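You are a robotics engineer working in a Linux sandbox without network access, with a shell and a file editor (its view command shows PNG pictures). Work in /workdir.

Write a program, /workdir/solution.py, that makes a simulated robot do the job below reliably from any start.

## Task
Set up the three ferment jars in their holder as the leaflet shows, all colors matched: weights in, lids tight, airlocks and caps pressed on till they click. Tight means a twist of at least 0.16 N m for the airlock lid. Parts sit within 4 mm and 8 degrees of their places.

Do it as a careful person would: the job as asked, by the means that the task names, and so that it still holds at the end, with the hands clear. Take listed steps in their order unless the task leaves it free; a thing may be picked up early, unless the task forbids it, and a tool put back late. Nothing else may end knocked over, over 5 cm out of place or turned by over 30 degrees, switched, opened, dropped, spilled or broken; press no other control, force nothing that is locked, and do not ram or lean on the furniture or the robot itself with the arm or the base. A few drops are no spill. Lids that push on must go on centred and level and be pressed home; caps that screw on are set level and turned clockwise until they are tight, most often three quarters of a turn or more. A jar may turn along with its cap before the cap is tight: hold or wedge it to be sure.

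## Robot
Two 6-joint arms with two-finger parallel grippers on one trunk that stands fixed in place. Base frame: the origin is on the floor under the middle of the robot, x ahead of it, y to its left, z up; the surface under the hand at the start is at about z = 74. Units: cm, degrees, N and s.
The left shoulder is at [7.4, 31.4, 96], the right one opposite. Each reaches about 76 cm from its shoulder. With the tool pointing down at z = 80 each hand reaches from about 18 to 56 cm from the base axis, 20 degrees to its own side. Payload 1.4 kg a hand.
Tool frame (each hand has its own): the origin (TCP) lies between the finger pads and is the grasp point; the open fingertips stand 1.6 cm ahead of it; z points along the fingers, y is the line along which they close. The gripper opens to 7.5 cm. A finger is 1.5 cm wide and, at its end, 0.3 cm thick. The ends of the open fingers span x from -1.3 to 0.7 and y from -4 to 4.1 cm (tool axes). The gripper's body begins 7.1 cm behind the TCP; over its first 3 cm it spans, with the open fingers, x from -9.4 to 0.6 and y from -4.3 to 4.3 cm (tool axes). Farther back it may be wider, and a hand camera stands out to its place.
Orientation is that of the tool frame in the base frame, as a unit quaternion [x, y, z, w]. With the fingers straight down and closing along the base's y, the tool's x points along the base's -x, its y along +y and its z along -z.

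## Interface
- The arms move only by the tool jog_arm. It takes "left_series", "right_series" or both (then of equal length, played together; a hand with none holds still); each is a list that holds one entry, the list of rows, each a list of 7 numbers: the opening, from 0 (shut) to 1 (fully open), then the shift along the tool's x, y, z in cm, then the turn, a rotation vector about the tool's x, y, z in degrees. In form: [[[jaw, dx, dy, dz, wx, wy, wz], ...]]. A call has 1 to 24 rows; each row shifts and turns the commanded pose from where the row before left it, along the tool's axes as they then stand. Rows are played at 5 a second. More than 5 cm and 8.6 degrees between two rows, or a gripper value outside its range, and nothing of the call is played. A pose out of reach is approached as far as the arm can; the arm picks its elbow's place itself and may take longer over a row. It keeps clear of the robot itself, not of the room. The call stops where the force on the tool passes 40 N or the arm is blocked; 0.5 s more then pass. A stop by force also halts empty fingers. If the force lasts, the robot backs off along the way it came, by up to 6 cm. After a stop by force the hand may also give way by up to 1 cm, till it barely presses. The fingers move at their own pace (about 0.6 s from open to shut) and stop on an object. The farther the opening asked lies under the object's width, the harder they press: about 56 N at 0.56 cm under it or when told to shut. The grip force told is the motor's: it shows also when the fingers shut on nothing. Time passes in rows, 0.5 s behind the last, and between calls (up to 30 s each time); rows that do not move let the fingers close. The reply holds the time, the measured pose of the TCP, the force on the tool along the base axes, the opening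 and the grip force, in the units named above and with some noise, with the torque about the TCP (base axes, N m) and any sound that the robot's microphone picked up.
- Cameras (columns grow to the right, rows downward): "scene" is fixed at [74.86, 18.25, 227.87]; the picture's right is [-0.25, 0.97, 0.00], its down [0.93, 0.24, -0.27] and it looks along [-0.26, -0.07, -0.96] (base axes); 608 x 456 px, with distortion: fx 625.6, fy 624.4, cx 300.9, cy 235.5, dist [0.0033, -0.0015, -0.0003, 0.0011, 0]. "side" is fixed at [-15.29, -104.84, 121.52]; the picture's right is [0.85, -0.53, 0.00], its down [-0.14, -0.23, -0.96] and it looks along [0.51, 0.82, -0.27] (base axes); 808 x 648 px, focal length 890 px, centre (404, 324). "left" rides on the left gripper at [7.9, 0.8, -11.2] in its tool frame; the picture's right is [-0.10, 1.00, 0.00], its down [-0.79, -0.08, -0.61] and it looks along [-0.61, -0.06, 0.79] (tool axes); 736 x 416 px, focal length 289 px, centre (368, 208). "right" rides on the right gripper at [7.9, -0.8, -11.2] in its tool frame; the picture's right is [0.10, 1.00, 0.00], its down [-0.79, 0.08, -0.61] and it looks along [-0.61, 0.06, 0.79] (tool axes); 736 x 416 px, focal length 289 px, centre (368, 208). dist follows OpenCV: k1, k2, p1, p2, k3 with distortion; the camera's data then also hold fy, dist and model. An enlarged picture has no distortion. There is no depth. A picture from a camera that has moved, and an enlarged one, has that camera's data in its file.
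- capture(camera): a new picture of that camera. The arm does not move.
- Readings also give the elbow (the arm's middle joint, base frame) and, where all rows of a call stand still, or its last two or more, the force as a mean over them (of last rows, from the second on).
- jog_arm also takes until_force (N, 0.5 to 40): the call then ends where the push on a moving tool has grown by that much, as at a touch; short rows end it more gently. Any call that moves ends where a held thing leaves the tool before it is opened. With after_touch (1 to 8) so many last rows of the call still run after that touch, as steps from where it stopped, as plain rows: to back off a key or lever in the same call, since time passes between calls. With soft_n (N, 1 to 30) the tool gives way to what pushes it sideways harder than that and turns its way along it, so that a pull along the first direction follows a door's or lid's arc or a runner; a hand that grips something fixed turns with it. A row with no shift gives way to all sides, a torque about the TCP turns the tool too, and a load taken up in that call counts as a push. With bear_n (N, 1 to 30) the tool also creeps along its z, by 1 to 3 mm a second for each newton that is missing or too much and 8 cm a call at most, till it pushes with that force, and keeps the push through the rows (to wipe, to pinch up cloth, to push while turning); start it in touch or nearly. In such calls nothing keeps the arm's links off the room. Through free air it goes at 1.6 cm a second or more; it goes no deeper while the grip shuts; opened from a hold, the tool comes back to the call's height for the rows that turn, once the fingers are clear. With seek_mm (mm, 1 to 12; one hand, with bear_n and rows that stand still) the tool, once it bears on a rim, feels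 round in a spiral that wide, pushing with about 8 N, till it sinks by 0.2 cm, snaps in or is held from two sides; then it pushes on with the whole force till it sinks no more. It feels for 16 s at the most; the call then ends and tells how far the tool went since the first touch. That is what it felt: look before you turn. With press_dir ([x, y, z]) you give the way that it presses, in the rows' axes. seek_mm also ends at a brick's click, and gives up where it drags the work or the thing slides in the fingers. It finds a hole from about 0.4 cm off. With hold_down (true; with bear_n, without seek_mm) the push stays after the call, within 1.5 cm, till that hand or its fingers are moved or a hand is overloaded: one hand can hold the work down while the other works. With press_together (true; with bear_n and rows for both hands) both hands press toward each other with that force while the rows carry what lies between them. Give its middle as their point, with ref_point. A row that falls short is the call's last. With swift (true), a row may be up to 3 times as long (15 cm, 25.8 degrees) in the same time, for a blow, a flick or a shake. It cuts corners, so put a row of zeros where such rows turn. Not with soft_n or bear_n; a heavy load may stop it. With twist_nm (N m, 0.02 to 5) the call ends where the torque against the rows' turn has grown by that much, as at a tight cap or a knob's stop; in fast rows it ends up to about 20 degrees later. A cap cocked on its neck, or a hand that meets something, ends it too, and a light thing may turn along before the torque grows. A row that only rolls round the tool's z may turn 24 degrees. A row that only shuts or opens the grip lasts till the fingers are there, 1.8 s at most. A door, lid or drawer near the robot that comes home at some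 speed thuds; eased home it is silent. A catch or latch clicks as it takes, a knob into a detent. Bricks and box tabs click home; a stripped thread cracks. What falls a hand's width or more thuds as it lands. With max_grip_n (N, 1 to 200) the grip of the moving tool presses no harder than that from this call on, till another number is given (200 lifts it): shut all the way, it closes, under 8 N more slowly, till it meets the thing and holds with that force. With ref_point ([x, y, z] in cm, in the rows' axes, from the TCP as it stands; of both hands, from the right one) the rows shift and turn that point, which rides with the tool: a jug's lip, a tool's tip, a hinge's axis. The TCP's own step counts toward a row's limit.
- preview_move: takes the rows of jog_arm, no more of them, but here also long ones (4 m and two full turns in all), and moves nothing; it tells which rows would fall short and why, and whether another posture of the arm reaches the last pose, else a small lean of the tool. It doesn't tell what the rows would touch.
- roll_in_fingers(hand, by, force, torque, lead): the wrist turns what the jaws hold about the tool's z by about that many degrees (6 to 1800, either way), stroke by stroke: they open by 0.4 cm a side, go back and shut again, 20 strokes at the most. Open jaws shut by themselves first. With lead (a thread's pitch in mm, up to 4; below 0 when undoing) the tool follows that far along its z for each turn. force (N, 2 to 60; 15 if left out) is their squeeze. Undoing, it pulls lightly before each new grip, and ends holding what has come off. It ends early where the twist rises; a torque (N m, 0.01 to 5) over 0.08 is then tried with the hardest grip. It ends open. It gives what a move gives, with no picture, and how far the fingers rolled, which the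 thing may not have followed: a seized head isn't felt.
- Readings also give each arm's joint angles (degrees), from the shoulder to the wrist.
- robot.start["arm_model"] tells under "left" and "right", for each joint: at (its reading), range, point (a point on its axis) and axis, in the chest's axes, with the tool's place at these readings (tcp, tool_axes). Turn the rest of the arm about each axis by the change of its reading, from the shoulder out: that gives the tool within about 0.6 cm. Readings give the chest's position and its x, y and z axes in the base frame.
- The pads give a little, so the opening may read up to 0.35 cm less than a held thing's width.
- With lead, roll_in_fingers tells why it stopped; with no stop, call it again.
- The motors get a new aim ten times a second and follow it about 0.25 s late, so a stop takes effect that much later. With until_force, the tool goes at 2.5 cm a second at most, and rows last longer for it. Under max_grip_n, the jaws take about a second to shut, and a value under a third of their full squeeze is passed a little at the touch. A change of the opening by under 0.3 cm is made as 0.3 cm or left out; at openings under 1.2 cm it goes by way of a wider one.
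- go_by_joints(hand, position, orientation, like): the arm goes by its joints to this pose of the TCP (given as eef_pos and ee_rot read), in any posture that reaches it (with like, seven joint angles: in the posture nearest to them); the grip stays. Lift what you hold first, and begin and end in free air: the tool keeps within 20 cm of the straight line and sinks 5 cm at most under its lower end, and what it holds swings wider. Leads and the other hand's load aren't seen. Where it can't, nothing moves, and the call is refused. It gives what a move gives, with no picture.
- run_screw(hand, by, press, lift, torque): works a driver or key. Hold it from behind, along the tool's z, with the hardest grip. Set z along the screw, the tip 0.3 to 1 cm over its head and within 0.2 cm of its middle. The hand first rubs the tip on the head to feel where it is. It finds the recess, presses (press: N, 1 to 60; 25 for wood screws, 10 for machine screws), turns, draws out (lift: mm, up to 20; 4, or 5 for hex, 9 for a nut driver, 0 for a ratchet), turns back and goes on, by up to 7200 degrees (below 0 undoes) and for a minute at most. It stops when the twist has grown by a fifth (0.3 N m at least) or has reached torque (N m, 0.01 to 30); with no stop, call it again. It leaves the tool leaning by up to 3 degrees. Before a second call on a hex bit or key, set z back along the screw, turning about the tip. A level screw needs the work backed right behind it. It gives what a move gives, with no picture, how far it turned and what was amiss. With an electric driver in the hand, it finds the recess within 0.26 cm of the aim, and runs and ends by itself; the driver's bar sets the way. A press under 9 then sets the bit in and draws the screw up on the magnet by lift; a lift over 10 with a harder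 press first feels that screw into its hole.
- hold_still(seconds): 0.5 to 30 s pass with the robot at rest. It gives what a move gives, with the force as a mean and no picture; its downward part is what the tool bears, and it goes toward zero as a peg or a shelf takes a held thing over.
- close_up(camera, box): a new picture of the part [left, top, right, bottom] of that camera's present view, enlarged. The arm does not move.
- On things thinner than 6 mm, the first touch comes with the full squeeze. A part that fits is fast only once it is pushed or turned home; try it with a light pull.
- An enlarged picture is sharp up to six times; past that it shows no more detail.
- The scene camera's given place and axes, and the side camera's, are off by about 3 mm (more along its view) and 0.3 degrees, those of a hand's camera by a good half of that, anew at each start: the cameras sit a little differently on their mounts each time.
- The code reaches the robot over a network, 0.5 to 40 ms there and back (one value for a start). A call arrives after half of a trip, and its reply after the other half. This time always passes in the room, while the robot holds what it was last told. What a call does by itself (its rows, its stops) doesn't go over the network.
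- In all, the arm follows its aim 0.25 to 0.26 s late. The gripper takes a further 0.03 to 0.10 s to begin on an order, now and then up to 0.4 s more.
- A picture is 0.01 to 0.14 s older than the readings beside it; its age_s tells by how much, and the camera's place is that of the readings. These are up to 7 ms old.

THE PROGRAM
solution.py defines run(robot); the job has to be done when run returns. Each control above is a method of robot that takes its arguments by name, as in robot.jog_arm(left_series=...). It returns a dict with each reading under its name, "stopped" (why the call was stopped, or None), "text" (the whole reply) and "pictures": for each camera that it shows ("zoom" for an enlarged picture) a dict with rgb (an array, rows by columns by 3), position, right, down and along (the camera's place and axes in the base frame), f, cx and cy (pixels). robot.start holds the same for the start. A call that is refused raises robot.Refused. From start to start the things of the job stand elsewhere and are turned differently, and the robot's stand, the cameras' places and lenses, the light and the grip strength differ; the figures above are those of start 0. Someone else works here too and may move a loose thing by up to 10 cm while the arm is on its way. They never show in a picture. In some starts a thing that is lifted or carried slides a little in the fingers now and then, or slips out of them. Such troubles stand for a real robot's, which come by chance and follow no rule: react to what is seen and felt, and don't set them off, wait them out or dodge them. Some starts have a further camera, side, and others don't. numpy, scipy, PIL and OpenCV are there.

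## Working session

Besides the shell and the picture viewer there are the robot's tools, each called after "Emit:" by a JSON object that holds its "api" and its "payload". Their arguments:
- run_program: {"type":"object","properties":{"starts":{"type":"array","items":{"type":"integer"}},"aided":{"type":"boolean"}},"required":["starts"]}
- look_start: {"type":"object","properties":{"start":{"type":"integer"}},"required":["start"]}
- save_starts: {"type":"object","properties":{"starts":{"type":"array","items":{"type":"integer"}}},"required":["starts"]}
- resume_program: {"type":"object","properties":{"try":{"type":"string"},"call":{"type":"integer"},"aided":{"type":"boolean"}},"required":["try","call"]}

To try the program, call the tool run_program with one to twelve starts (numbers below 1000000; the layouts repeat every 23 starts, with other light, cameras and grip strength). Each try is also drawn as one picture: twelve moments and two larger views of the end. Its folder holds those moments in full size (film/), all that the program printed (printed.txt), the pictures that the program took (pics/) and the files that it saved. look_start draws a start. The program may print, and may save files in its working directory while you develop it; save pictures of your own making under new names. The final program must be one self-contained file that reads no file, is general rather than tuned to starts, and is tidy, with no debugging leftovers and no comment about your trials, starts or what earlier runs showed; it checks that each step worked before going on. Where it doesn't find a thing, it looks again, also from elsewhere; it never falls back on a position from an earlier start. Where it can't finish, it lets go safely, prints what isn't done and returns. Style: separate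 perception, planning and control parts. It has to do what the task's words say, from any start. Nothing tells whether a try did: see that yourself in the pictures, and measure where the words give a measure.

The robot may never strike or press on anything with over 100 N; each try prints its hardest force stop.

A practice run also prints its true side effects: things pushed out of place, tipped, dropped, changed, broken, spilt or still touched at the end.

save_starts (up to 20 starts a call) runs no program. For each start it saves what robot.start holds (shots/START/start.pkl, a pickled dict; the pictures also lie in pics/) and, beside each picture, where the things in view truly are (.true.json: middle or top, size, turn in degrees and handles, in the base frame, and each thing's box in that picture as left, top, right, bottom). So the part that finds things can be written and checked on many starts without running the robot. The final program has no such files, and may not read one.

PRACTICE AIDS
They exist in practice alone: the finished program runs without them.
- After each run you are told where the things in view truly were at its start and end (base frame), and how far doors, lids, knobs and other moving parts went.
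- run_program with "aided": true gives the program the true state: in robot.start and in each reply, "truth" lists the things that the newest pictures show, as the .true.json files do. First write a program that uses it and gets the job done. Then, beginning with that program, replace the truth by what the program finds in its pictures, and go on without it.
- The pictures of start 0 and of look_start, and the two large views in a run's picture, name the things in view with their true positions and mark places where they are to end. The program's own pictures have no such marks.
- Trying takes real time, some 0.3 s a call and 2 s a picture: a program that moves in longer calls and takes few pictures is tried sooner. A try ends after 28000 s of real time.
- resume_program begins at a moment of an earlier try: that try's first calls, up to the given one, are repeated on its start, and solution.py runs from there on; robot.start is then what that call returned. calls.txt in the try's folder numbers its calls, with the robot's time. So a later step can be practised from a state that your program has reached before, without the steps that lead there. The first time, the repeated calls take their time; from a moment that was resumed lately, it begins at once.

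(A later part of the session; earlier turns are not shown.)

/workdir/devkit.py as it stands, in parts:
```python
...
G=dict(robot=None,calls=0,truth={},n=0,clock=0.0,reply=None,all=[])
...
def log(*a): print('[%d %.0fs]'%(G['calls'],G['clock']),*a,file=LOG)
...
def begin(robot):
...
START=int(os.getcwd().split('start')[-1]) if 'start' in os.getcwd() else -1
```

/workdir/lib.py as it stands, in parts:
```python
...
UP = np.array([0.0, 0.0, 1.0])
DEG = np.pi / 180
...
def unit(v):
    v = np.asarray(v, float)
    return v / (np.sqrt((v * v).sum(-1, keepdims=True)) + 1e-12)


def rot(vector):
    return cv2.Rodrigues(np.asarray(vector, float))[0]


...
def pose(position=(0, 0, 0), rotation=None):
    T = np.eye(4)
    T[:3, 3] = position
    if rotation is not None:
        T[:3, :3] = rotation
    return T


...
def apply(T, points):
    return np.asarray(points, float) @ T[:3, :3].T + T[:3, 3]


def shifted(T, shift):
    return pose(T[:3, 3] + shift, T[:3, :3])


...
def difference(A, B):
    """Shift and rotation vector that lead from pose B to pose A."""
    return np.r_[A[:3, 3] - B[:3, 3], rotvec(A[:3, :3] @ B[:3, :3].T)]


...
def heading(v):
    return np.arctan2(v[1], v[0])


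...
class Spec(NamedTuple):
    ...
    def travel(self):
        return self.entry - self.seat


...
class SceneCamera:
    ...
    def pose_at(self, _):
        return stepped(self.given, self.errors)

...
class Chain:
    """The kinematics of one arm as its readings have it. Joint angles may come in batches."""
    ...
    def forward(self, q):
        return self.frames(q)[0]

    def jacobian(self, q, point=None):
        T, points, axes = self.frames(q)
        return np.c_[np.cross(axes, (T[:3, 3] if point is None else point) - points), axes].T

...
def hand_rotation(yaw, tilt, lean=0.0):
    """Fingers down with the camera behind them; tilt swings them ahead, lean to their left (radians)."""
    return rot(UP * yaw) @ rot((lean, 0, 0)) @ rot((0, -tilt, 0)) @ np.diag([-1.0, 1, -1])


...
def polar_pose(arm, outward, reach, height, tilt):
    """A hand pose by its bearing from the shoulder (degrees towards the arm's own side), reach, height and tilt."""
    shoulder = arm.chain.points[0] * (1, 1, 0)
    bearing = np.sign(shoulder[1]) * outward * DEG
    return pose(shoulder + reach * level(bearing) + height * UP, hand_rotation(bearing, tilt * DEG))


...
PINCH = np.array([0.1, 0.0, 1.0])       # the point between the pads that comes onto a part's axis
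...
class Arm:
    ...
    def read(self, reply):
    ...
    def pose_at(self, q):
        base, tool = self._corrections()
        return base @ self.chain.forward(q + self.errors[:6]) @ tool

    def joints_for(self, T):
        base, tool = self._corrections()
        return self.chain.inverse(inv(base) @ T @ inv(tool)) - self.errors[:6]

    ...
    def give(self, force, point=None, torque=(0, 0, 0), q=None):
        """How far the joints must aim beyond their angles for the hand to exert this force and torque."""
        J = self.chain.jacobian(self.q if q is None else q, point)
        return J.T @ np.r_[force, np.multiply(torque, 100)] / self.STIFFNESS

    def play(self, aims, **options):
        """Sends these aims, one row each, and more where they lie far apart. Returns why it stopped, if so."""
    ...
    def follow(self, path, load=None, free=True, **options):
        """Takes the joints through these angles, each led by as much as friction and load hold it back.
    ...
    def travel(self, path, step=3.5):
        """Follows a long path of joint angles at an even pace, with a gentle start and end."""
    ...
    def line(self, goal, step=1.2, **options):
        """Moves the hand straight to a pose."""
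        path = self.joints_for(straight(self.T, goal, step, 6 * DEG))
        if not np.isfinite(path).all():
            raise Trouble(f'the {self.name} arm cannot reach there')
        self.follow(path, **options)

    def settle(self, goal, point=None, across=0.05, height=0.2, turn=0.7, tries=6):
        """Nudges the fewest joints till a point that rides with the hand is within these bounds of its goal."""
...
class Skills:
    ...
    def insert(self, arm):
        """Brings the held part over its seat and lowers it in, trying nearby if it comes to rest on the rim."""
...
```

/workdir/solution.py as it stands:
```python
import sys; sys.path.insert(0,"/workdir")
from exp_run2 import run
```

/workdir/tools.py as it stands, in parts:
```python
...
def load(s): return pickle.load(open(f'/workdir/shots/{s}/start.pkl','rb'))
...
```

View /workdir/tmp/a.png

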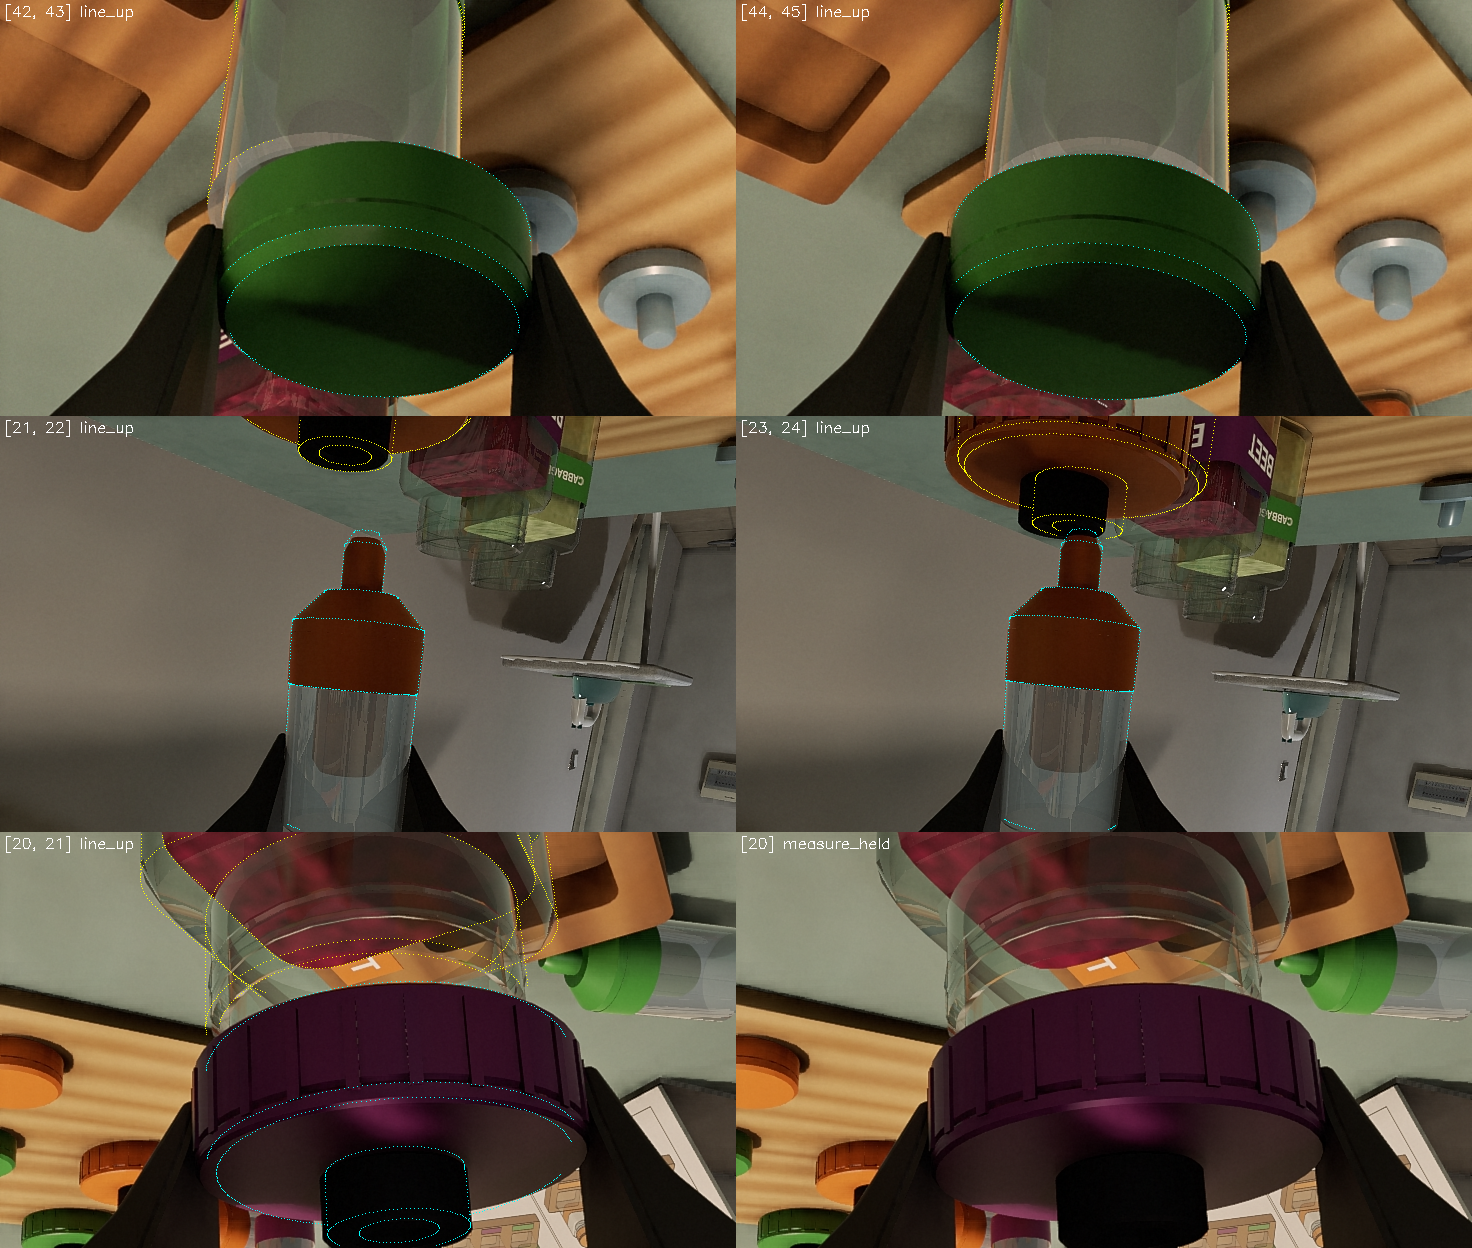

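```bash
cd /workdir && cat > exp_fine.py <<'E'
from devkit import *
def run(robot):
    job,_=begin(robot); arm=job.arms[START%2]; rec=[]
    arm.opening=0
    def note(tag): rec.append((tag,arm.aim.copy(),arm.q.copy(),arm.force.copy(),G['clock']))
    rng=np.random.default_rng(START)
    for place in ((40,42,100,20),(50,58,98,55))[START//2%2::2]+((25,34,98,5),):
        arm.travel([arm.joints_for(polar_pose(arm,*place))]); q0=arm.q.copy(); note('start')
        a=arm.aim.copy()
        for sgn in (1,-1,1):
            for k in range(12):
                a=a+sgn*0.2*DEG*np.array([.6,1,.6,1,1,1]); arm.play([a]); note('sweep')
        arm.robot.hold_still(seconds=3); arm.play([a]); note('wait')
        T=arm.pose_at(q0)
        for k in range(4):
            up=arm.joints_for(shifted(T,1.5*UP)); arm.play([up]); note('up'); arm.play(np.linspace(up,q0,4)[1:]); note('down')
        for k in range(6):
            a=q0+rng.normal(size=6)*.3*DEG
            amp=np.linspace(1.6,0,12)*np.array([1,1,-1,-1]*3)
            arm.play([a+x*arm.FRICTION for x in amp]); note('dither2')
        for k in range(6):
            a=q0+rng.normal(size=6)*.3*DEG
            amp=np.linspace(2.5,0,12)*np.array([1,-1]*6)
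            arm.play([a+x*arm.FRICTION for x in amp]); note('dither1')
    pickle.dump(rec,open('rec.pkl','wb'))
    # pressing on the table
    spot={23:(60,4),46:(30,-4),69:(28,2),92:(56,6)}[START]
    sh=arm.chain.points[0]; b=heading(np.r_[spot,0]-sh); far=np.linalg.norm(spot-sh[:2])
    T=pose((*spot,100),hand_rotation(b,(35 if far>50 else 10)*DEG)); T[2,3]=92
    arm.travel([arm.joints_for(T)]); T[2,3]=77; arm.line(T); T[2,3]=74.5; arm.line(T,0.5,free=False); arm.follow([arm.q]*2,-3,False)
    T0=arm.T; log('touch',T0[:3,3],'reach',far,arm.force)
    name=arm.name+'_series'
    def show(t): 
        d=difference(arm.T,T0); log(t,d[:3],d[3:]/DEG,'F',arm.force,'tq',arm.torque)
    for F in (8,12,16,20):
        down=(arm.chain.forward(arm.aim)[:3,:3].T@-UP).tolist()
        arm.read(arm.robot.jog_arm(**{name:[[[0]*7]*10]},bear_n=F,press_dir=down)); show('bear %d'%F)
        if F==8: log(arm.reply['text'][:300])
    arm.read(arm.robot.jog_arm(**{name:[[[0]*7]*2]})); show('after')
    arm.aim=arm.q-arm.give(arm.force,torque=arm.torque); arm.load=-arm.force[2]; arm.follow([arm.q]*3,-3,False); show('relaxed')
    for F in (8,12,16,20):
        down=(arm.chain.forward(arm.aim)[:3,:3].T@-UP).tolist()
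        try: arm.follow([arm.q]*3,-F,False,bear_n=F,press_dir=down)
        except Trouble as e: log(e)
        show('mine+bear %d'%F); log('   offset',difference(arm.chain.forward(arm.aim),arm.chain.forward(arm.q))[:3],(arm.aim-arm.q)/DEG)
E
sed -i 's/exp_run2/exp_fine/' solution.py; python3 -c "import exp_fine"
```

```text
(no output)
```

Emit:
{"api": "run_program", "payload": {"starts": [23,46,69,92]}}

```text
start 23: the program crashed; ended at 153 s after 118 calls; force stops 0; side effects: none; picture: runs/013_start23/film.png
truly, at the start (base frame, cm): jar holder middle [42.8, 14.9, 74.9], turned 30.0 degrees; cabbage ferment jar middle [56.2, 45.2, 80.2], turned -157.0 degrees; pickling weight middle [46.1, 58.3, 76.0], turned -155.0 degrees; beet ferment jar middle [54.5, 35.5, 80.2], turned -90.0 degrees; pickling weight middle [41.3, 48.4, 76.2], turned 179.0 degrees; carrot ferment jar middle [54.5, 53.5, 80.2], turned -90.0 degrees; pickling weight middle [47.0, 35.2, 76.2], turned 109.0 degrees; airlock lid middle [49.0, -25.5, 76.1], turned 90.0 degrees; airlock middle [67.2, -11.1, 75.6], turned 177.0 degrees; airlock cap middle [39.0, -13.8, 75.5], turned 175.0 degrees; airlock lid middle [48.2, -5.2, 76.1], turned 9.0 degrees; airlock middle [41.3, -21.5, 76.4], turned 164.0 degrees; airlock cap middle [42.5, -27.5, 75.5], turned -3.0 degrees; airlock lid middle [49.0, -16.5, 76.1], turned 90.0 degrees; airlock middle [57.0, -25.5, 78.7], turned 90.0 degrees; airlock cap middle [39.3, -5.4, 75.5], turned 1.0 degrees
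truly, at the end (base frame, cm): jar holder middle [42.8, 14.9, 74.9], turned 30.0 degrees; cabbage ferment jar middle [56.2, 45.2, 80.2], turned -157.0 degrees; pickling weight middle [46.1, 58.3, 76.0], turned -155.0 degrees; beet ferment jar middle [54.5, 35.5, 80.2], turned -90.0 degrees; pickling weight middle [41.3, 48.4, 76.2], turned 179.0 degrees; carrot ferment jar middle [54.5, 53.5, 80.2], turned -90.0 degrees; pickling weight middle [47.0, 35.2, 76.2], turned 109.0 degrees; airlock lid middle [49.0, -25.5, 76.1], turned 90.0 degrees; airlock middle [67.2, -11.1, 75.6], turned 177.0 degrees; airlock cap middle [39.0, -13.8, 75.5], turned 175.0 degrees; airlock lid middle [48.2, -5.2, 76.1], turned 9.0 degrees; airlock middle [41.3, -21.5, 76.4], turned 164.0 degrees; airlock cap middle [42.5, -27.5, 75.5], turned -3.0 degrees; airlock lid middle [49.0, -16.5, 76.1], turned 90.0 degrees; airlock middle [57.0, -25.5, 78.7], turned 90.0 degrees; airlock cap middle [39.3, -5.4, 75.5], turned 1.0 degrees
  r = _umath_linalg.det(a, signature=signature)
Traceback (most recent call last):
  File "/workdir/exp_fine.py", line 30, in run
    arm.travel([arm.joints_for(T)]); T[2,3]=77; arm.line(T); T[2,3]=74.5; arm.line(T,0.5,free=False); arm.follow([arm.q]*2,-3,False)
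    ~~~~~~~~~~^^^^^^^^^^^^^^^^^^^^^
  File "/workdir/lib.py", line 1711, in travel
    steps = np.array([difference(b, a) for a, b in zip(poses, poses[1:])])
                      ~~~~~~~~~~^^^^^^
  File "/workdir/lib.py", line 64, in difference
    return np.r_[A[:3, 3] - B[:3, 3], rotvec(A[:3, :3] @ B[:3, :3].T)]
                                      ~~~~~~^^^^^^^^^^^^^^^^^^^^^^^^^
  File "/workdir/lib.py", line 33, in rotvec
    return Rotation.from_matrix(matrix[:3, :3]).as_rotvec()
           ~~~~~~~~~~~~~~~~~~~~^^^^^^^^^^^^^^^^
  File "scipy/spatial/transform/_rotation.pyx", line 1159, in scipy.spatial.transform._rotation.Rotation.from_matrix
numpy.linalg.LinAlgError: SVD did not converge

start 46: the program ran to its end; ended at 190 s after 133 calls; force stops 0; side effects: fer holder is still touched; picture: runs/013_start46/film.png
truly, at the start (base frame, cm): jar holder middle [42.8, 14.9, 74.9], turned 30.0 degrees; cabbage ferment jar middle [56.2, 45.2, 80.2], turned -157.0 degrees; pickling weight middle [46.1, 58.4, 76.0], turned -155.0 degrees; beet ferment jar middle [54.5, 35.5, 80.2], turned -90.0 degrees; pickling weight middle [41.3, 48.4, 76.2], turned 179.0 degrees; carrot ferment jar middle [54.5, 53.5, 80.2], turned -90.0 degrees; pickling weight middle [47.0, 35.2, 76.2], turned 109.0 degrees; airlock lid middle [49.0, -25.5, 76.1], turned 90.0 degrees; airlock middle [67.2, -11.1, 75.6], turned 177.0 degrees; airlock cap middle [39.0, -13.8, 75.5], turned 175.0 degrees; airlock lid middle [48.2, -5.2, 76.1], turned 9.0 degrees; airlock middle [41.3, -21.5, 76.4], turned 164.0 degrees; airlock cap middle [42.5, -27.5, 75.5], turned -3.0 degrees; airlock lid middle [49.0, -16.5, 76.1], turned 90.0 degrees; airlock middle [57.0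, -25.5, 78.7], turned 90.0 degrees; airlock cap middle [39.3, -5.4, 75.5], turned 1.0 degrees
truly, at the end (base frame, cm): jar holder middle [43.1, 16.0, 74.9], turned 31.0 degrees; cabbage ferment jar middle [56.2, 45.2, 80.2], turned -157.0 degrees; pickling weight middle [46.1, 58.4, 76.0], turned -155.0 degrees; beet ferment jar middle [54.5, 35.5, 80.2], turned -90.0 degrees; pickling weight middle [41.3, 48.4, 76.2], turned 179.0 degrees; carrot ferment jar middle [54.5, 53.5, 80.2], turned -90.0 degrees; pickling weight middle [47.0, 35.2, 76.2], turned 109.0 degrees; airlock lid middle [49.0, -25.5, 76.1], turned 90.0 degrees; airlock middle [67.2, -11.1, 75.6], turned 177.0 degrees; airlock cap middle [39.0, -13.8, 75.5], turned 175.0 degrees; airlock lid middle [48.2, -5.2, 76.1], turned 9.0 degrees; airlock middle [41.3, -21.5, 76.4], turned 164.0 degrees; airlock cap middle [42.5, -27.5, 75.5], turned -3.0 degrees; airlock lid middle [49.0, -16.5, 76.1], turned 90.0 degrees; airlock middle [57.0, -25.5, 78.7], turned 90.0 degrees; airlock cap middle [39.3, -5.4, 75.5], turned 1.0 degrees

start 69: the program ran to its end; ended at 181 s after 132 calls; force stops 0; side effects: none; picture: runs/013_start69/film.png
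truly, at the start (base frame, cm): jar holder middle [42.8, 14.9, 74.9], turned 30.0 degrees; cabbage ferment jar middle [56.2, 45.2, 80.2], turned -157.0 degrees; pickling weight middle [46.1, 58.4, 76.0], turned -155.0 degrees; beet ferment jar middle [54.5, 35.5, 80.2], turned -90.0 degrees; pickling weight middle [41.3, 48.4, 76.2], turned 179.0 degrees; carrot ferment jar middle [54.5, 53.5, 80.2], turned -90.0 degrees; pickling weight middle [47.0, 35.2, 76.2], turned 109.0 degrees; airlock lid middle [49.0, -25.5, 76.1], turned 90.0 degrees; airlock middle [67.2, -11.1, 75.6], turned 177.0 degrees; airlock cap middle [39.0, -13.8, 75.5], turned 175.0 degrees; airlock lid middle [48.2, -5.2, 76.1], turned 9.0 degrees; airlock middle [41.3, -21.5, 76.4], turned 164.0 degrees; airlock cap middle [42.5, -27.5, 75.5], turned -3.0 degrees; airlock lid middle [49.0, -16.5, 76.1], turned 90.0 degrees; airlock middle [57.0, -25.5, 78.7], turned 90.0 degrees; airlock cap middle [39.3, -5.4, 75.5], turned 1.0 degrees
truly, at the end (base frame, cm): jar holder middle [42.8, 14.9, 74.9], turned 30.0 degrees; cabbage ferment jar middle [56.2, 45.2, 80.2], turned -157.0 degrees; pickling weight middle [46.1, 58.4, 76.0], turned -155.0 degrees; beet ferment jar middle [54.5, 35.5, 80.2], turned -90.0 degrees; pickling weight middle [41.3, 48.4, 76.2], turned 179.0 degrees; carrot ferment jar middle [54.5, 53.5, 80.2], turned -90.0 degrees; pickling weight middle [47.0, 35.2, 76.2], turned 109.0 degrees; airlock lid middle [49.0, -25.5, 76.1], turned 90.0 degrees; airlock middle [67.2, -11.1, 75.6], turned 177.0 degrees; airlock cap middle [39.0, -13.8, 75.5], turned 175.0 degrees; airlock lid middle [48.2, -5.2, 76.1], turned 9.0 degrees; airlock middle [41.3, -21.5, 76.4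], turned 164.0 degrees; airlock cap middle [42.5, -27.5, 75.5], turned -3.0 degrees; airlock lid middle [49.0, -16.5, 76.1], turned 90.0 degrees; airlock middle [57.0, -25.5, 78.7], turned 90.0 degrees; airlock cap middle [39.3, -5.4, 75.5], turned 1.0 degrees

start 92: the program ran to its end; ended at 181 s after 132 calls; force stops 0; side effects: none; picture: runs/013_start92/film.png
truly, at the start (base frame, cm): jar holder middle [42.8, 14.9, 74.9], turned 30.0 degrees; cabbage ferment jar middle [56.2, 45.2, 80.2], turned -157.0 degrees; pickling weight middle [46.1, 58.3, 76.0], turned -155.0 degrees; beet ferment jar middle [54.5, 35.5, 80.2], turned -90.0 degrees; pickling weight middle [41.3, 48.4, 76.2], turned 179.0 degrees; carrot ferment jar middle [54.5, 53.5, 80.2], turned -90.0 degrees; pickling weight middle [47.0, 35.2, 76.2], turned 109.0 degrees; airlock lid middle [49.0, -25.5, 76.1], turned 90.0 degrees; airlock middle [67.2, -11.1, 75.6], turned 177.0 degrees; airlock cap middle [39.0, -13.8, 75.5], turned 175.0 degrees; airlock lid middle [48.2, -5.2, 76.1], turned 9.0 degrees; airlock middle [41.3, -21.5, 76.4], turned 164.0 degrees; airlock cap middle [42.5, -27.5, 75.5], turned -3.0 degrees; airlock lid middle [49.0, -16.5, 76.1], turned 90.0 degrees; airlock middle [57.0, -25.5, 78.7], turned 90.0 degrees; airlock cap middle [39.3, -5.4, 75.5], turned 1.0 degrees
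truly, at the end (base frame, cm): jar holder middle [42.8, 14.9, 74.9], turned 30.0 degrees; cabbage ferment jar middle [56.2, 45.2, 80.2], turned -157.0 degrees; pickling weight middle [46.1, 58.3, 76.0], turned -155.0 degrees; beet ferment jar middle [54.5, 35.5, 80.2], turned -90.0 degrees; pickling weight middle [41.3, 48.4, 76.2], turned 179.0 degrees; carrot ferment jar middle [54.5, 53.5, 80.2], turned -90.0 degrees; pickling weight middle [47.0, 35.2, 76.2], turned 109.0 degrees; airlock lid middle [49.0, -25.5, 76.1], turned 90.0 degrees; airlock middle [67.2, -11.1, 75.6], turned 177.0 degrees; airlock cap middle [39.0, -13.8, 75.5], turned 175.0 degrees; airlock lid middle [48.2, -5.2, 76.1], turned 9.0 degrees; airlock middle [41.3, -21.5, 76.4], turned 164.0 degrees; airlock cap middle [42.5, -27.5, 75.5], turned -3.0 degrees; airlock lid middle [49.0, -16.5, 76.1], turned 90.0 degrees; airlock middle [57.0, -25.5, 78.7], turned 90.0 degrees; airlock cap middle [39.3, -5.4, 75.5], turned 1.0 degrees
```

```bash
cd /workdir; for s in 46 69 92; do ./L 013_start$s 0 999 | cut -c1-230; echo; done; cat > tmp/fine.py <<'E'
import pickle,numpy as np,cv2
np.set_printoptions(precision=2,suppress=True,linewidth=200)
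D=np.pi/180
img=np.full((4*260,6*260,3),255,np.uint8)
for i,s in enumerate((23,46,69,92)):
    rec=pickle.load(open(f'/workdir/runs/013_start{s}/rec.pkl','rb'))
    n=len(rec)//2
    for part,c in zip((rec[:n],rec[n:]),((255,0,0),(0,0,255))):
        sw=[r for r in part if r[0] in('start','sweep','wait')]
        A=np.array([r[1] for r in sw])/D; Q=np.array([r[2] for r in sw])/D
        for j in range(6):
            p=np.c_[j*260+20+(A[:,j]-A[0,j])*85,i*260+240-(Q[:,j]-Q[0,j])*85].astype(np.int32)
            cv2.polylines(img,[p],False,c,1,cv2.LINE_AA)
            for x in p: cv2.circle(img,tuple(map(int,x)),2,c,-1)
        dn=np.array([r[2] for r in part if r[0]=='down'])/D
        d2=np.array([r[2]-r[1] for r in part if r[0]=='dither2'])/D; d1=np.array([r[2]-r[1] for r in part if r[0]=='dither1'])/D
        print(s,'repeat sd',dn[1:].std(0),'| d2',d2.mean(0),d2.std(0),'| d1 sd',d1.std(0))
cv2.imwrite('/workdir/tmp/a.png',img)
E
python3 tmp/fine.py
```

```text
[123 173s] touch [43.05 20.26 77.23] reach 41.61153806337853 [0.4 -1. -0.9]
[124 175s] bear 8 [0.01 -0.01 -0.52] [-0.16 -0.44 -0.01] F [-0.89 -0.62 4.69] tq [0.01 -0.06 -0.03]
[124 175s] clock: 175.4
left_eef_pos: [43.07, 20.25, 76.71]
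left_ee_rot: [0.16, 0.984, 0.022, 0.075]
left_ft_force: [-2.8, -0.2, 7.7]
left_mean force: [-0.89, -0.62, 4.69]
left_ft_torque: [0.01, -0.06, -0.03]
left_width: 0.0
left_grip_force: 43.7
left_joint angles: [16.6, 40.1, 0.0, 100.5, 31.1, 93.6, -2.2]
le
[125 178s] bear 12 [-0.03 -0.05 -0.71] [-0.2 -0.32 -0.04] F [-3.41 -0.96 11.76] tq [0.02 -0.09 -0.01]
[126 180s] bear 16 [-0.14 -0.25 -1.18] [-0.39 -0.04 -0.28] F [-4.79 -1.18 15.13] tq [0.04 -0.14 -0.04]
[127 183s] bear 20 [-0.19 -0.34 -1.45] [-0.43 0.11 -0.41] F [-5.89 -1.13 19.68] tq [0. -0.1 -0.02]
[128 184s] after [-0.18 -0.34 -1.45] [-0.43 0.1 -0.4] F [-6.11 -0.85 20.39] tq [0.04 -0.07 -0.05]
[129 185s] relaxed [-0.19 -0.37 -1.21] [-0.51 0.15 -0.46] F [-2.7 0.1 1.6] tq [-0.02 0.03 0.03]
[130 186s] mine+bear 8 [-0.2 -0.39 -1.33] [-0.49 0.21 -0.49] F [-2.2 0.2 10.2] tq [0.02 -0.01 -0.05]
[130 186s] offset [-0.69 0.23 -1.48] [-0.13 1.9 0.81 -1.27 -0.22 0.02]
[131 188s] mine+bear 12 [-0.25 -0.39 -1.38] [-0.47 0.5 -0.6] F [-2.9 -0.8 15.] tq [0.01 -0.1 0.01]
[131 188s] offset [-1.43 0.39 -2.34] [-0.1 2.9 1.62 -1.76 -0.33 0.16]
[132 189s] mine+bear 16 [-0.28 -0.43 -1.46] [-0.47 0.55 -0.63] F [-2.5 -1.3 19.5] tq [0.07 0. -0.03]
[132 189s] offset [-2.28 0.61 -3.19] [-0.14 4.05 2.2 -1.78 -0.56 0.18]
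[133 190s] mine+bear 20 [-0.31 -0.41 -1.5] [-0.33 0.71 -0.74] F [-2.5 -0.6 24.3] tq [0.03 -0.01 -0.02]
[133 190s] offset [-3.13 0.76 -4.06] [-0.13 5.19 2.93 -2.18 -0.84 0.32]

[122 164s] touch [27.81 2.04 75.86] reach 38.83555329849184 [0.8 2.6 6.9]
[123 166s] bear 8 [0.01 -0.01 -0.02] [0.01 -0.01 -0.01] F [0.06 1.14 9.3] tq [-0.16 0.03 0.04]
[123 166s] clock: 166.2
left_eef_pos: [28.52, 56.64, 96.15]
left_ee_rot: [-0.001, 1.0, 0.007, -0.001]
left_ft_force: [0.9, -0.7, -0.4]
left_mean force: [-0.05, 0.06, -0.02]
left_ft_torque: [-0.02, 0.03, 0.02]
left_width: 7.5
left_grip_force: 0.1
left_joint angles: [-44.4, 23.3, 0.0, 80.6, 75.6, 90.6, -44.3]
le
[124 169s] bear 12 [-0. -0.02 -0.06] [-0.02 0.01 -0.01] F [-0.39 0.07 12.76] tq [-0.13 0.06 0.]
[125 171s] bear 16 [0.01 -0.02 -0.12] [-0.02 0.02 -0.02] F [-1.31 -1.27 16.07] tq [-0.17 0.05 -0.01]
[126 174s] bear 20 [0. -0.02 -0.18] [-0.02 0.02 -0.01] F [-2.19 -2.73 19.99] tq [-0.13 0.07 -0.02]
[127 175s] after [0. -0.02 -0.17] [-0.05 0.05 -0.01] F [-2.41 -3.29 21.13] tq [-0.11 0.01 -0.03]
[128 176s] relaxed [0.07 0.05 0.07] [-0.04 0.1 0.02] F [0.2 -1.3 1.1] tq [-0.04 0.02 0.01]
[129 177s] mine+bear 8 [0.06 -0. -0.05] [-0.27 0.27 0.01] F [-0.2 -0.9 10.6] tq [-0.06 0.03 -0.02]
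[129 177s] offset [-0.95 -1.29 -1.74] [0.06 2.01 1.47 -0.42 -0.06 -0.03]
[130 178s] mine+bear 12 [0.03 -0. -0.11] [-0.69 0.56 0.02] F [-1.6 -1.5 15.6] tq [-0.05 0.02 0.01]
[130 178s] offset [-1.41 -2.03 -2.6] [0.02 2.89 2.54 -1.01 -0.06 -0.07]
[131 180s] mine+bear 16 [-0.02 0.02 -0.17] [-1.06 0.84 -0.01] F [-0.6 -0.2 19.2] tq [-0.1 0.07 0.01]
[131 180s] offset [-1.86 -2.77 -3.49] [-0.04 4.14 3.11 -1.15 -0.04 -0.16]
[132 181s] mine+bear 20 [-0.04 0.01 -0.24] [-1.58 1.32 0.05] F [0.5 1.6 23.6] tq [-0.12 0.08 0.03]
[132 181s] offset [-2.32 -3.48 -4.33] [-0.02 5.16 4.02 -1.76 0.09 -0.09]

[122 163s] touch [56.01 5.77 75.61] reach 55.47504123477512 [-0.7 1.3 8.3]
[123 166s] bear 8 [0.05 0.07 -0.] [-0.05 -0.03 0.05] F [-3.03 1.63 8.74] tq [0.09 0.06 -0.02]
[123 166s] clock: 165.5
left_eef_pos: [56.07, 5.85, 75.61]
left_ee_rot: [0.213, 0.929, -0.068, 0.295]
left_ft_force: [-4.0, 1.6, 9.1]
left_mean force: [-3.03, 1.63, 8.74]
left_ft_torque: [0.09, 0.06, -0.02]
left_width: 0.0
left_grip_force: 43.1
left_joint angles: [25.8, 55.5, 0.0, 79.7, 9.4, 90.1, 0.0]
left_el
[124 168s] bear 12 [0.06 0.11 -0.05] [-0.02 -0.01 0.12] F [-6.47 3.36 12.16] tq [0.04 0.01 0.]
[125 170s] bear 16 [0.06 0.09 -0.12] [-0.01 -0.02 0.11] F [-10.63 5.08 16.24] tq [0.04 0.02 0.03]
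[126 173s] bear 20 [0.06 0.09 -0.17] [0.11 0.19 0.13] F [-13.21 6.42 20.01] tq [0.05 0. -0.04]
[127 174s] after [0.06 0.09 -0.17] [0.11 0.19 0.13] F [-13.41 6.48 20.03] tq [0.07 0.02 0.03]
[128 176s] relaxed [-0.07 0.24 0.09] [0.42 1.17 0.39] F [-0.6 0.2 2.4] tq [0.01 -0.06 -0.03]
[129 177s] mine+bear 8 [-0.26 0.09 -0.09] [0.67 1.45 0.15] F [-2.9 0.6 10.4] tq [0.05 -0.02 0.01]
[129 177s] offset [-3.44 1.71 -4.22] [-0.13 2.88 2.4 2.88 -0.3 -0.1]
[130 178s] mine+bear 12 [-0.32 0.22 -0.23] [0.91 1.95 0.23] F [-2.8 1.4 15.6] tq [0.04 -0.05 0.]
[130 178s] offset [-5.4 2.57 -6.23] [-0.03 4.47 3.74 4.09 -0.23 -0.09]
[131 179s] mine+bear 16 [-0.46 0.24 -0.38] [0.97 2.08 0.2] F [-0.7 0.2 20.9] tq [0.02 -0.04 -0.03]
[131 179s] offset [-7.36 3.56 -8.07] [-0.07 6.5 3.97 6.52 -0.24 -0.1]
[132 181s] ODD jog_arm {'stopped': 'stopped in row 3 (left hand): the arm was blocked (hand on something o'}
[132 181s] the left arm was stopped (stopped in row 3 (left hand): the arm was blocked (hand on something outside); the commanded pose is now the measured one)
[132 181s] mine+bear 20 [0.05 0.02 0.13] [0.39 0.65 0.29] F [-0.6 0.9 2.] tq [-0.01 -0.03 -0.03]
[132 181s] offset [-0.57 -0.08 -0.87] [0.21 0.75 0.28 0.1 -0.35 0.23]

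23 repeat sd [0.01 0.06 0.2  0.07 0.04 0.03] | d2 [ 0.12  0.63 -0.34  0.24  0.21 -0.01] [0.05 0.13 0.2  0.1  0.12 0.07] | d1 sd [0.04 0.24 0.25 0.13 0.1  0.06]
23 repeat sd [0.02 0.07 0.28 0.12 0.01 0.03] | d2 [ 0.03  0.7  -0.66  0.13  0.19 -0.03] [0.04 0.13 0.17 0.1  0.06 0.06] | d1 sd [0.01 0.1  0.12 0.08 0.08 0.07]
46 repeat sd [0.01 0.02 0.14 0.06 0.   0.01] | d2 [-0.04  0.4  -0.02 -0.03 -0.05 -0.12] [0.06 0.27 0.13 0.13 0.12 0.09] | d1 sd [0.05 0.2  0.21 0.21 0.13 0.06]
46 repeat sd [0.07 0.03 0.14 0.07 0.02 0.03] | d2 [-0.27  0.34  0.03  0.02  0.06 -0.28] [0.04 0.08 0.15 0.12 0.04 0.08] | d1 sd [0.08 0.1  0.14 0.14 0.03 0.1 ]
69 repeat sd [0.09 0.01 0.29 0.15 0.01 0.05] | d2 [-0.08 -0.26  0.81 -0.22  0.04 -0.07] [0.08 0.18 0.31 0.23 0.09 0.06] | d1 sd [0.08 0.23 0.46 0.26 0.09 0.09]
69 repeat sd [0.02 0.04 0.21 0.07 0.   0.01] | d2 [-0.02 -0.47  0.87 -0.22  0.15 -0.06] [0.07 0.21 0.17 0.09 0.09 0.12] | d1 sd [0.09 0.12 0.16 0.1  0.06 0.16]
92 repeat sd [0.01 0.02 0.13 0.12 0.01 0.02] | d2 [-0.04  0.17  0.27  0.02  0.04 -0.03] [0.07 0.19 0.18 0.21 0.09 0.11] | d1 sd [0.03 0.15 0.15 0.2  0.05 0.09]
92 repeat sd [0.02 0.04 0.06 0.02 0.01 0.01] | d2 [ 0.03  0.08  0.2  -0.04  0.05 -0.  ] [0.06 0.15 0.11 0.11 0.04 0.04] | d1 sd [0.06 0.12 0.22 0.17 0.05 0.11]
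```

View /workdir/tmp/a.png

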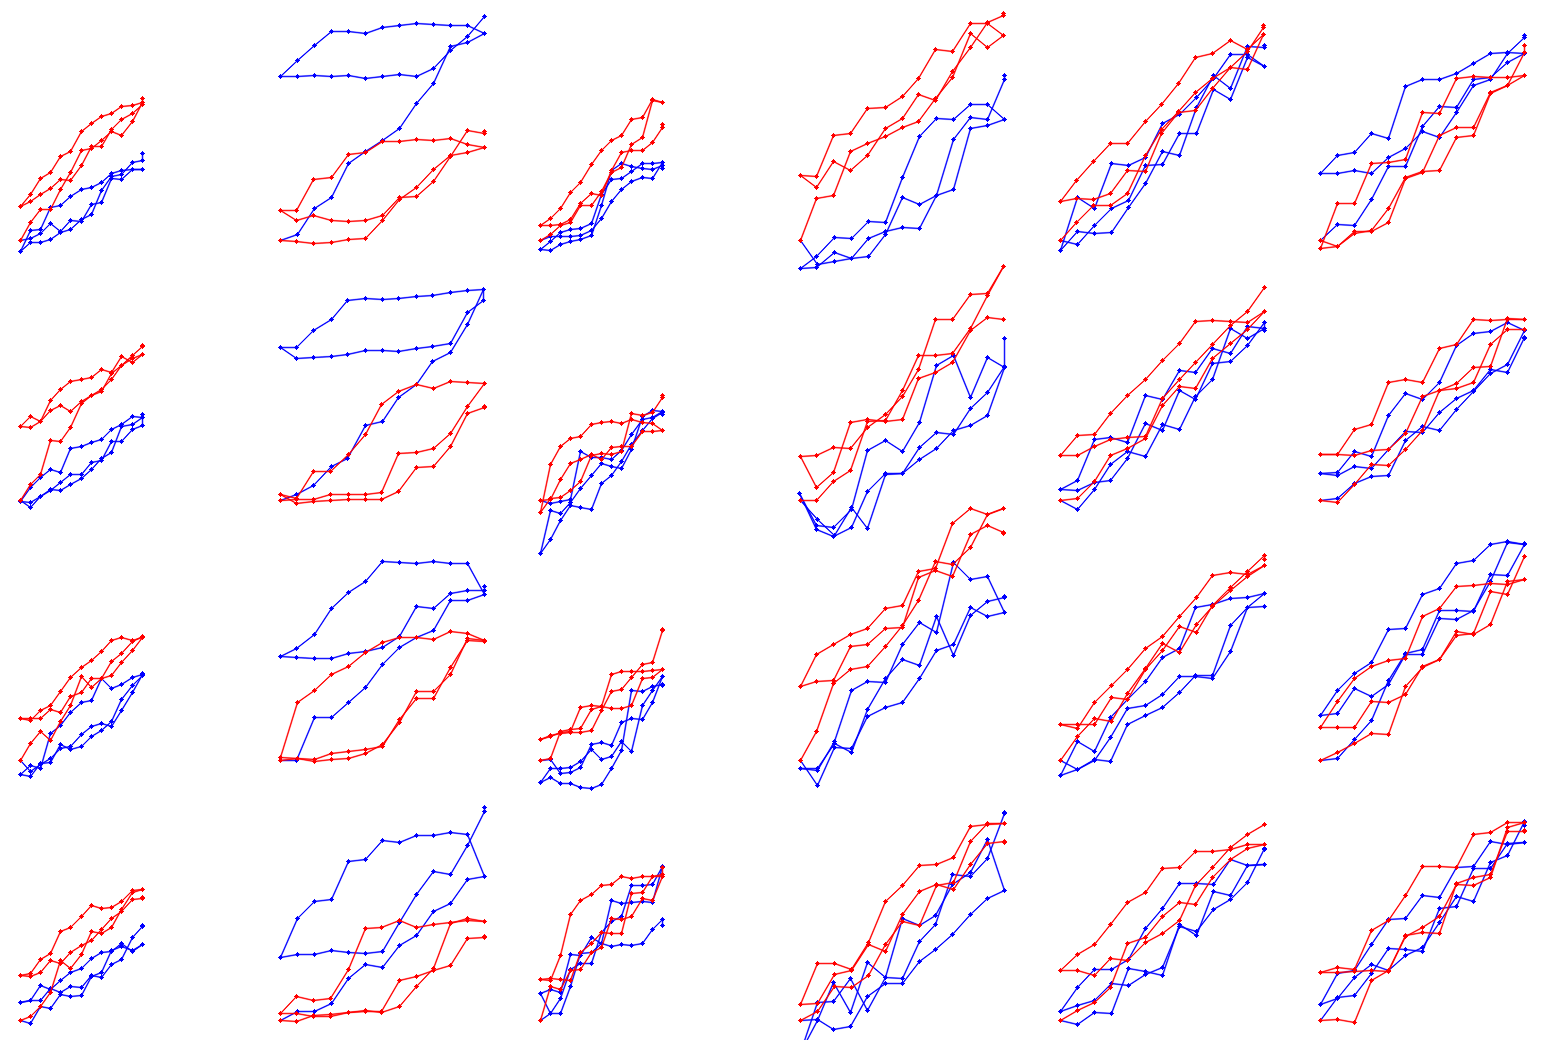

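```bash
cd /workdir && cat > tmp/fine2.py <<'E'
import sys; sys.path.insert(0,'/workdir')
from lib import *
import pickle
np.set_printoptions(precision=2,suppress=True,linewidth=200)
st=pickle.load(open('/workdir/shots/0/start.pkl','rb'))
for s in (23,69):
    name=('left','right')[s%2]
    ch=Chain(st['arm_model'][name],np.array(st['chest position']))
    rec=pickle.load(open(f'/workdir/runs/013_start{s}/rec.pkl','rb')); n=len(rec)//2
    print(s,'q',rec[0][2]/DEG)
    for r in rec[:n]:
        if r[0] in('up','down') or (s==69 and r[0] in('sweep','wait')):
            T=ch.forward(r[2]); b=heading(T[:3,3]-ch.points[0]); R=rot(UP*b)
            d=difference(T,ch.forward(r[1]))
            print(r[0][:4],(r[2]-r[1])/DEG,d[:3]@R,d[3:]@R/DEG)
E
python3 tmp/fine2.py
```

```text
23 q [-49.9   31.37  79.58  14.18  89.73   0.02]
up [ 0.35  0.89  0.59 -0.31  0.47  0.48] [-0.06  0.26 -1.21] [ 0.12  1.17 -0.31]
down [ 0.3   0.65 -0.52  0.2   0.44  0.49] [ 0.15  0.21 -0.31] [ 0.14  0.33 -0.35]
up [ 0.31  0.88  0.78 -0.54  0.45  0.47] [-0.06  0.22 -1.28] [ 0.12  1.13 -0.33]
down [ 0.29  0.58 -0.18  0.03  0.38  0.4 ] [ 0.07  0.22 -0.44] [ 0.11  0.43 -0.25]
up [ 0.28  0.81  1.33 -0.9   0.43  0.47] [-0.14  0.2  -1.5 ] [ 0.14  1.24 -0.34]
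down [ 0.31  0.45 -0.38  0.11  0.46  0.46] [ 0.12  0.21 -0.2 ] [ 0.11  0.19 -0.33]
up [ 0.29  0.81  0.44 -0.59  0.44  0.47] [ 0.08  0.21 -0.94] [ 0.13  0.65 -0.34]
down [ 0.29  0.45 -0.67  0.21  0.46  0.45] [ 0.19  0.19 -0.01] [ 0.11 -0.02 -0.35]
69 q [-39.98  24.82  70.23  65.31  89.8   -0.15]
swee [-0.05 -0.68  0.55 -0.35 -0.08 -0.66] [-0.09 -0.07  0.23] [-0.14 -0.49  0.59]
swee [-0.09 -0.38  0.27 -0.1  -0.18 -0.62] [-0.08 -0.06  0.14] [-0.03 -0.21  0.56]
swee [-0.14 -0.58  0.16 -0.31 -0.11 -0.6 ] [ 0.04 -0.12  0.35] [-0.09 -0.74  0.47]
swee [-0.15 -0.6   0.09 -0.13  0.03 -0.34] [-0.01 -0.14  0.38] [-0.13 -0.64  0.17]
swee [-0.24 -0.62  0.25 -0.23 -0.13 -0.22] [-0.02 -0.16  0.32] [ 0.06 -0.6   0.01]
swee [-0.23 -0.56  0.15 -0.38 -0.21 -0.37] [ 0.08 -0.13  0.33] [ 0.09 -0.78  0.19]
swee [-0.25 -0.55 -0.01 -0.29 -0.19 -0.11] [ 0.1  -0.13  0.4 ] [ 0.15 -0.85 -0.09]
swee [-0.33 -0.64  0.15 -0.16 -0.39 -0.31] [-0.01 -0.15  0.37] [ 0.29 -0.64  0.08]
swee [-0.48 -0.75  0.08 -0.29 -0.61 -0.52] [ 0.07 -0.21  0.49] [ 0.45 -0.95  0.18]
swee [-0.42 -0.61 -0.06 -0.06 -0.5  -0.29] [ 0.02 -0.18  0.44] [ 0.41 -0.71 -0.  ]
swee [-0.33 -0.81  0.02 -0.36 -0.18 -0.5 ] [ 0.12 -0.22  0.55] [ 0.06 -1.13  0.2 ]
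swee [-0.24 -0.93  0.21 -0.52 -0.21 -0.34] [ 0.11 -0.13  0.55] [ 0.13 -1.23  0.14]
swee [-0.16 -0.37  0.16  0.11 -0.06 -0.1 ] [-0.12 -0.1   0.17] [ 0.03 -0.1  -0.04]
swee [-0.11 -0.17  0.1   0.28  0.12  0.07] [-0.16 -0.11  0.06] [-0.1   0.21 -0.21]
swee [-0.04  0.05 -0.32  0.67  0.26  0.08] [-0.16 -0.1   0.09] [-0.23  0.4  -0.18]
swee [ 0.2   0.23 -0.08  0.05  0.42  0.24] [ 0.02  0.04 -0.12] [-0.34  0.19 -0.15]
swee [ 0.06  0.45 -0.14  0.37  0.13  0.14] [-0.09  0.01 -0.26] [-0.09  0.68 -0.12]
swee [ 0.16  0.65 -0.06  0.31  0.23  0.28] [-0.09  0.07 -0.44] [-0.14  0.91 -0.17]
swee [0.16 0.62 0.19 0.07 0.15 0.07] [-0.07  0.08 -0.52] [-0.12  0.87  0.04]
swee [0.12 0.69 0.17 0.27 0.13 0.27] [-0.15  0.07 -0.58] [-0.05  1.13 -0.17]
swee [0.15 0.7  0.21 0.37 0.12 0.07] [-0.2   0.08 -0.61] [-0.09  1.28  0.04]
swee [-0.14  0.59  0.33 -0.03 -0.07  0.15] [-0.08 -0.07 -0.58] [ 0.12  0.89 -0.26]
swee [ 0.01  0.63  0.44 -0.17  0.24  0.15] [-0.05 -0.05 -0.65] [-0.18  0.9  -0.21]
swee [0.03 0.74 0.39 0.05 0.04 0.05] [-0.12  0.01 -0.72] [-0.01  1.19 -0.03]
swee [-0.11  0.53  0.33 -0.15 -0.08 -0.12] [-0.03 -0.07 -0.53] [0.04 0.71 0.03]
swee [-0.08  0.32  0.15 -0.05 -0.17 -0.03] [-0.01 -0.01 -0.29] [0.15 0.41 0.  ]
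swee [-0.18  0.11  0.03 -0.36 -0.39 -0.32] [ 0.15 -0.05 -0.07] [ 0.27 -0.22  0.25]
swee [-0.1  -0.03 -0.13 -0.05 -0.16 -0.39] [ 0.07 -0.06  0.09] [ 0.03 -0.21  0.31]
swee [-0.27 -0.21 -0.27  0.11 -0.25 -0.23] [ 0.04 -0.14  0.27] [ 0.17 -0.36  0.02]
swee [-0.36 -0.36 -0.35  0.13 -0.36 -0.43] [ 0.06 -0.19  0.41] [ 0.21 -0.57  0.16]
swee [-0.36 -0.42 -0.27 -0.14 -0.38 -0.21] [ 0.14 -0.17  0.43] [ 0.31 -0.83 -0.05]
swee [-0.41 -0.27 -0.19  0.24 -0.38 -0.42] [-0.04 -0.22  0.27] [ 0.25 -0.21  0.1 ]
swee [-0.42 -0.5   0.4  -0.41 -0.59 -0.52] [ 0.01 -0.17  0.17] [ 0.43 -0.51  0.23]
swee [-0.29 -0.52  0.27 -0.14 -0.19 -0.38] [-0.06 -0.18  0.23] [ 0.09 -0.39  0.12]
swee [-0.24 -0.68  0.21 -0.19 -0.18 -0.12] [-0.02 -0.13  0.37] [ 0.15 -0.66 -0.08]
swee [-0.24 -0.89  0.11 -0.34 -0.37 -0.33] [ 0.08 -0.09  0.56] [ 0.28 -1.11  0.17]
wait [-0.23 -0.84  0.1  -0.33 -0.37 -0.32] [ 0.08 -0.08  0.53] [ 0.29 -1.05  0.18]
up [ 0.3   0.45  1.55 -0.7   0.36  0.25] [-0.19  0.13 -1.04] [-0.26  1.31 -0.05]
down [ 0.26  0.6  -0.2   0.38  0.39  0.24] [-0.05  0.1  -0.35] [-0.29  0.79 -0.09]
up [ 0.29 -0.13  0.33 -0.23  0.42  0.26] [-0.02  0.11 -0.06] [-0.3  -0.02 -0.1 ]
down [ 0.31  0.59 -0.81  0.66  0.42  0.26] [ 0.04  0.13 -0.05] [-0.31  0.45 -0.07]
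up [ 0.19 -0.14  0.97 -0.6   0.38  0.27] [-0.08  0.05 -0.34] [-0.27  0.22 -0.2 ]
down [ 0.2   0.56 -0.21  0.37  0.4   0.26] [-0.05  0.05 -0.31] [-0.29  0.73 -0.18]
up [ 0.15 -0.17  0.53 -0.5   0.4   0.15] [ 0.02  0.01 -0.11] [-0.32 -0.14 -0.13]
down [ 0.1   0.56 -0.19  0.31  0.39  0.16] [-0.03 -0.03 -0.32] [-0.32  0.69 -0.18]
```

```bash
cd /workdir && cat > exp_fine2.py <<'E'
from devkit import *
def run(robot):
    job,_=begin(robot); arm=job.arms[START%2]; rec=[]
    arm.opening=0; rng=np.random.default_rng(START)
    local=PINCH+np.array([0,0,1.0])
    def err(goal): return apply(goal,local)-apply(arm.T,local)
    def A(goal):
        arm.line(shifted(goal,.5*UP),.6); arm.settle(shifted(goal,.45*UP),apply(arm.T,local),.05,.22,.8,5); arm.line(shifted(goal,-.2*UP),.45,free=False)
    def D(goal):
        arm.line(shifted(goal,.6*UP),.6); arm.settle(shifted(goal,.55*UP),apply(arm.T,local),.05,.5,1.5,4)
        arm.line(shifted(arm.T,(err(goal)[2]-.2)*UP),.45,free=False)
    def C(goal):
        for h in (.9,.6,.35,.1,-.2): arm.follow([arm.joints_for(shifted(goal,h*UP))])
    def E(goal):
        arm.line(shifted(goal,.9*UP),.6); sense=0
        for k in range(7):
            e=err(goal); J=arm.chain.jacobian(arm.q,apply(arm.T,local))
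            side=unit(J[:3,0]); out=np.cross(side,UP); dz=max(-.3,e[2]-.25) if e[2]<.1 else 0
            step=np.linalg.solve(J,np.r_[.7*(e@out)*out+dz*UP,0,0,0]); step[[0,4,5]]=0
            aim=arm.aim+step
            if abs(e@side)>.04:
                d=(e@side)/np.linalg.norm(J[:3,0]); aim[0]+=.9*d+(np.sign(d)*arm.FRICTION[0]*(1.4 if sense else .7) if np.sign(d)!=sense else 0); sense=np.sign(d)
            arm.play([aim])
            if err(goal)[2]>.05: break
    def B(goal):
        q=arm.joints_for(shifted(goal,.5*UP)); J=arm.chain.jacobian(q,apply(goal,local))
        back=arm.joints_for(shifted(goal,1.6*UP))-q+np.array([.55,0,0,0,1.0,.8])*DEG
        back[1:4]+=np.sign(back[1:4])*arm.FRICTION[1:4]*1.5
        aim=q+np.where(back<0,arm.lead[1],arm.lead[0])
        for k in range(4):
            arm.play([aim+back,aim+back,aim+.4*back,aim]); e=err(shifted(goal,.5*UP))
            aim=aim+np.linalg.solve(J,np.r_[e*(.8,.8,.5),0,0,0])
            if np.abs(e[:2]).max()<.07: break
        arm.play([arm.aim+np.linalg.solve(J,[0,0,(err(goal)[2]-.2)*f,0,0,0]) for f in(.5,1)])
    for place in ((30,46,97,25),(45,58,98,50),(35,38,96,10),(50,52,100,30))[START//2%2::2]:
        T0=polar_pose(arm,*place); arm.travel([arm.joints_for(T0)])
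        for trial in range(6):
            for f in (A,B,C,D,E):
                goal=shifted(T0,np.r_[rng.normal(size=2),0])
                arm.line(shifted(goal,np.r_[rng.normal(size=2)*.2,3]),2.5); arm.line(shifted(goal,np.r_[rng.normal(size=2)*.2,1.5]),2); c=G['calls']; t=G['clock']
                f(goal); R=rot(UP*heading(goal[:3,3]-arm.chain.points[0]))
                rec.append((f.__name__,place,err(goal)@R,difference(goal,arm.T)[3:]@R/DEG,G['calls']-c,G['clock']-t))
    pickle.dump(rec,open('rec.pkl','wb'))
E
sed -i 's/exp_fine /exp_fine2 /' solution.py; python3 -c "import exp_fine2"; cat solution.py
```

```text
import sys; sys.path.insert(0,"/workdir")
from exp_fine2 import run
```

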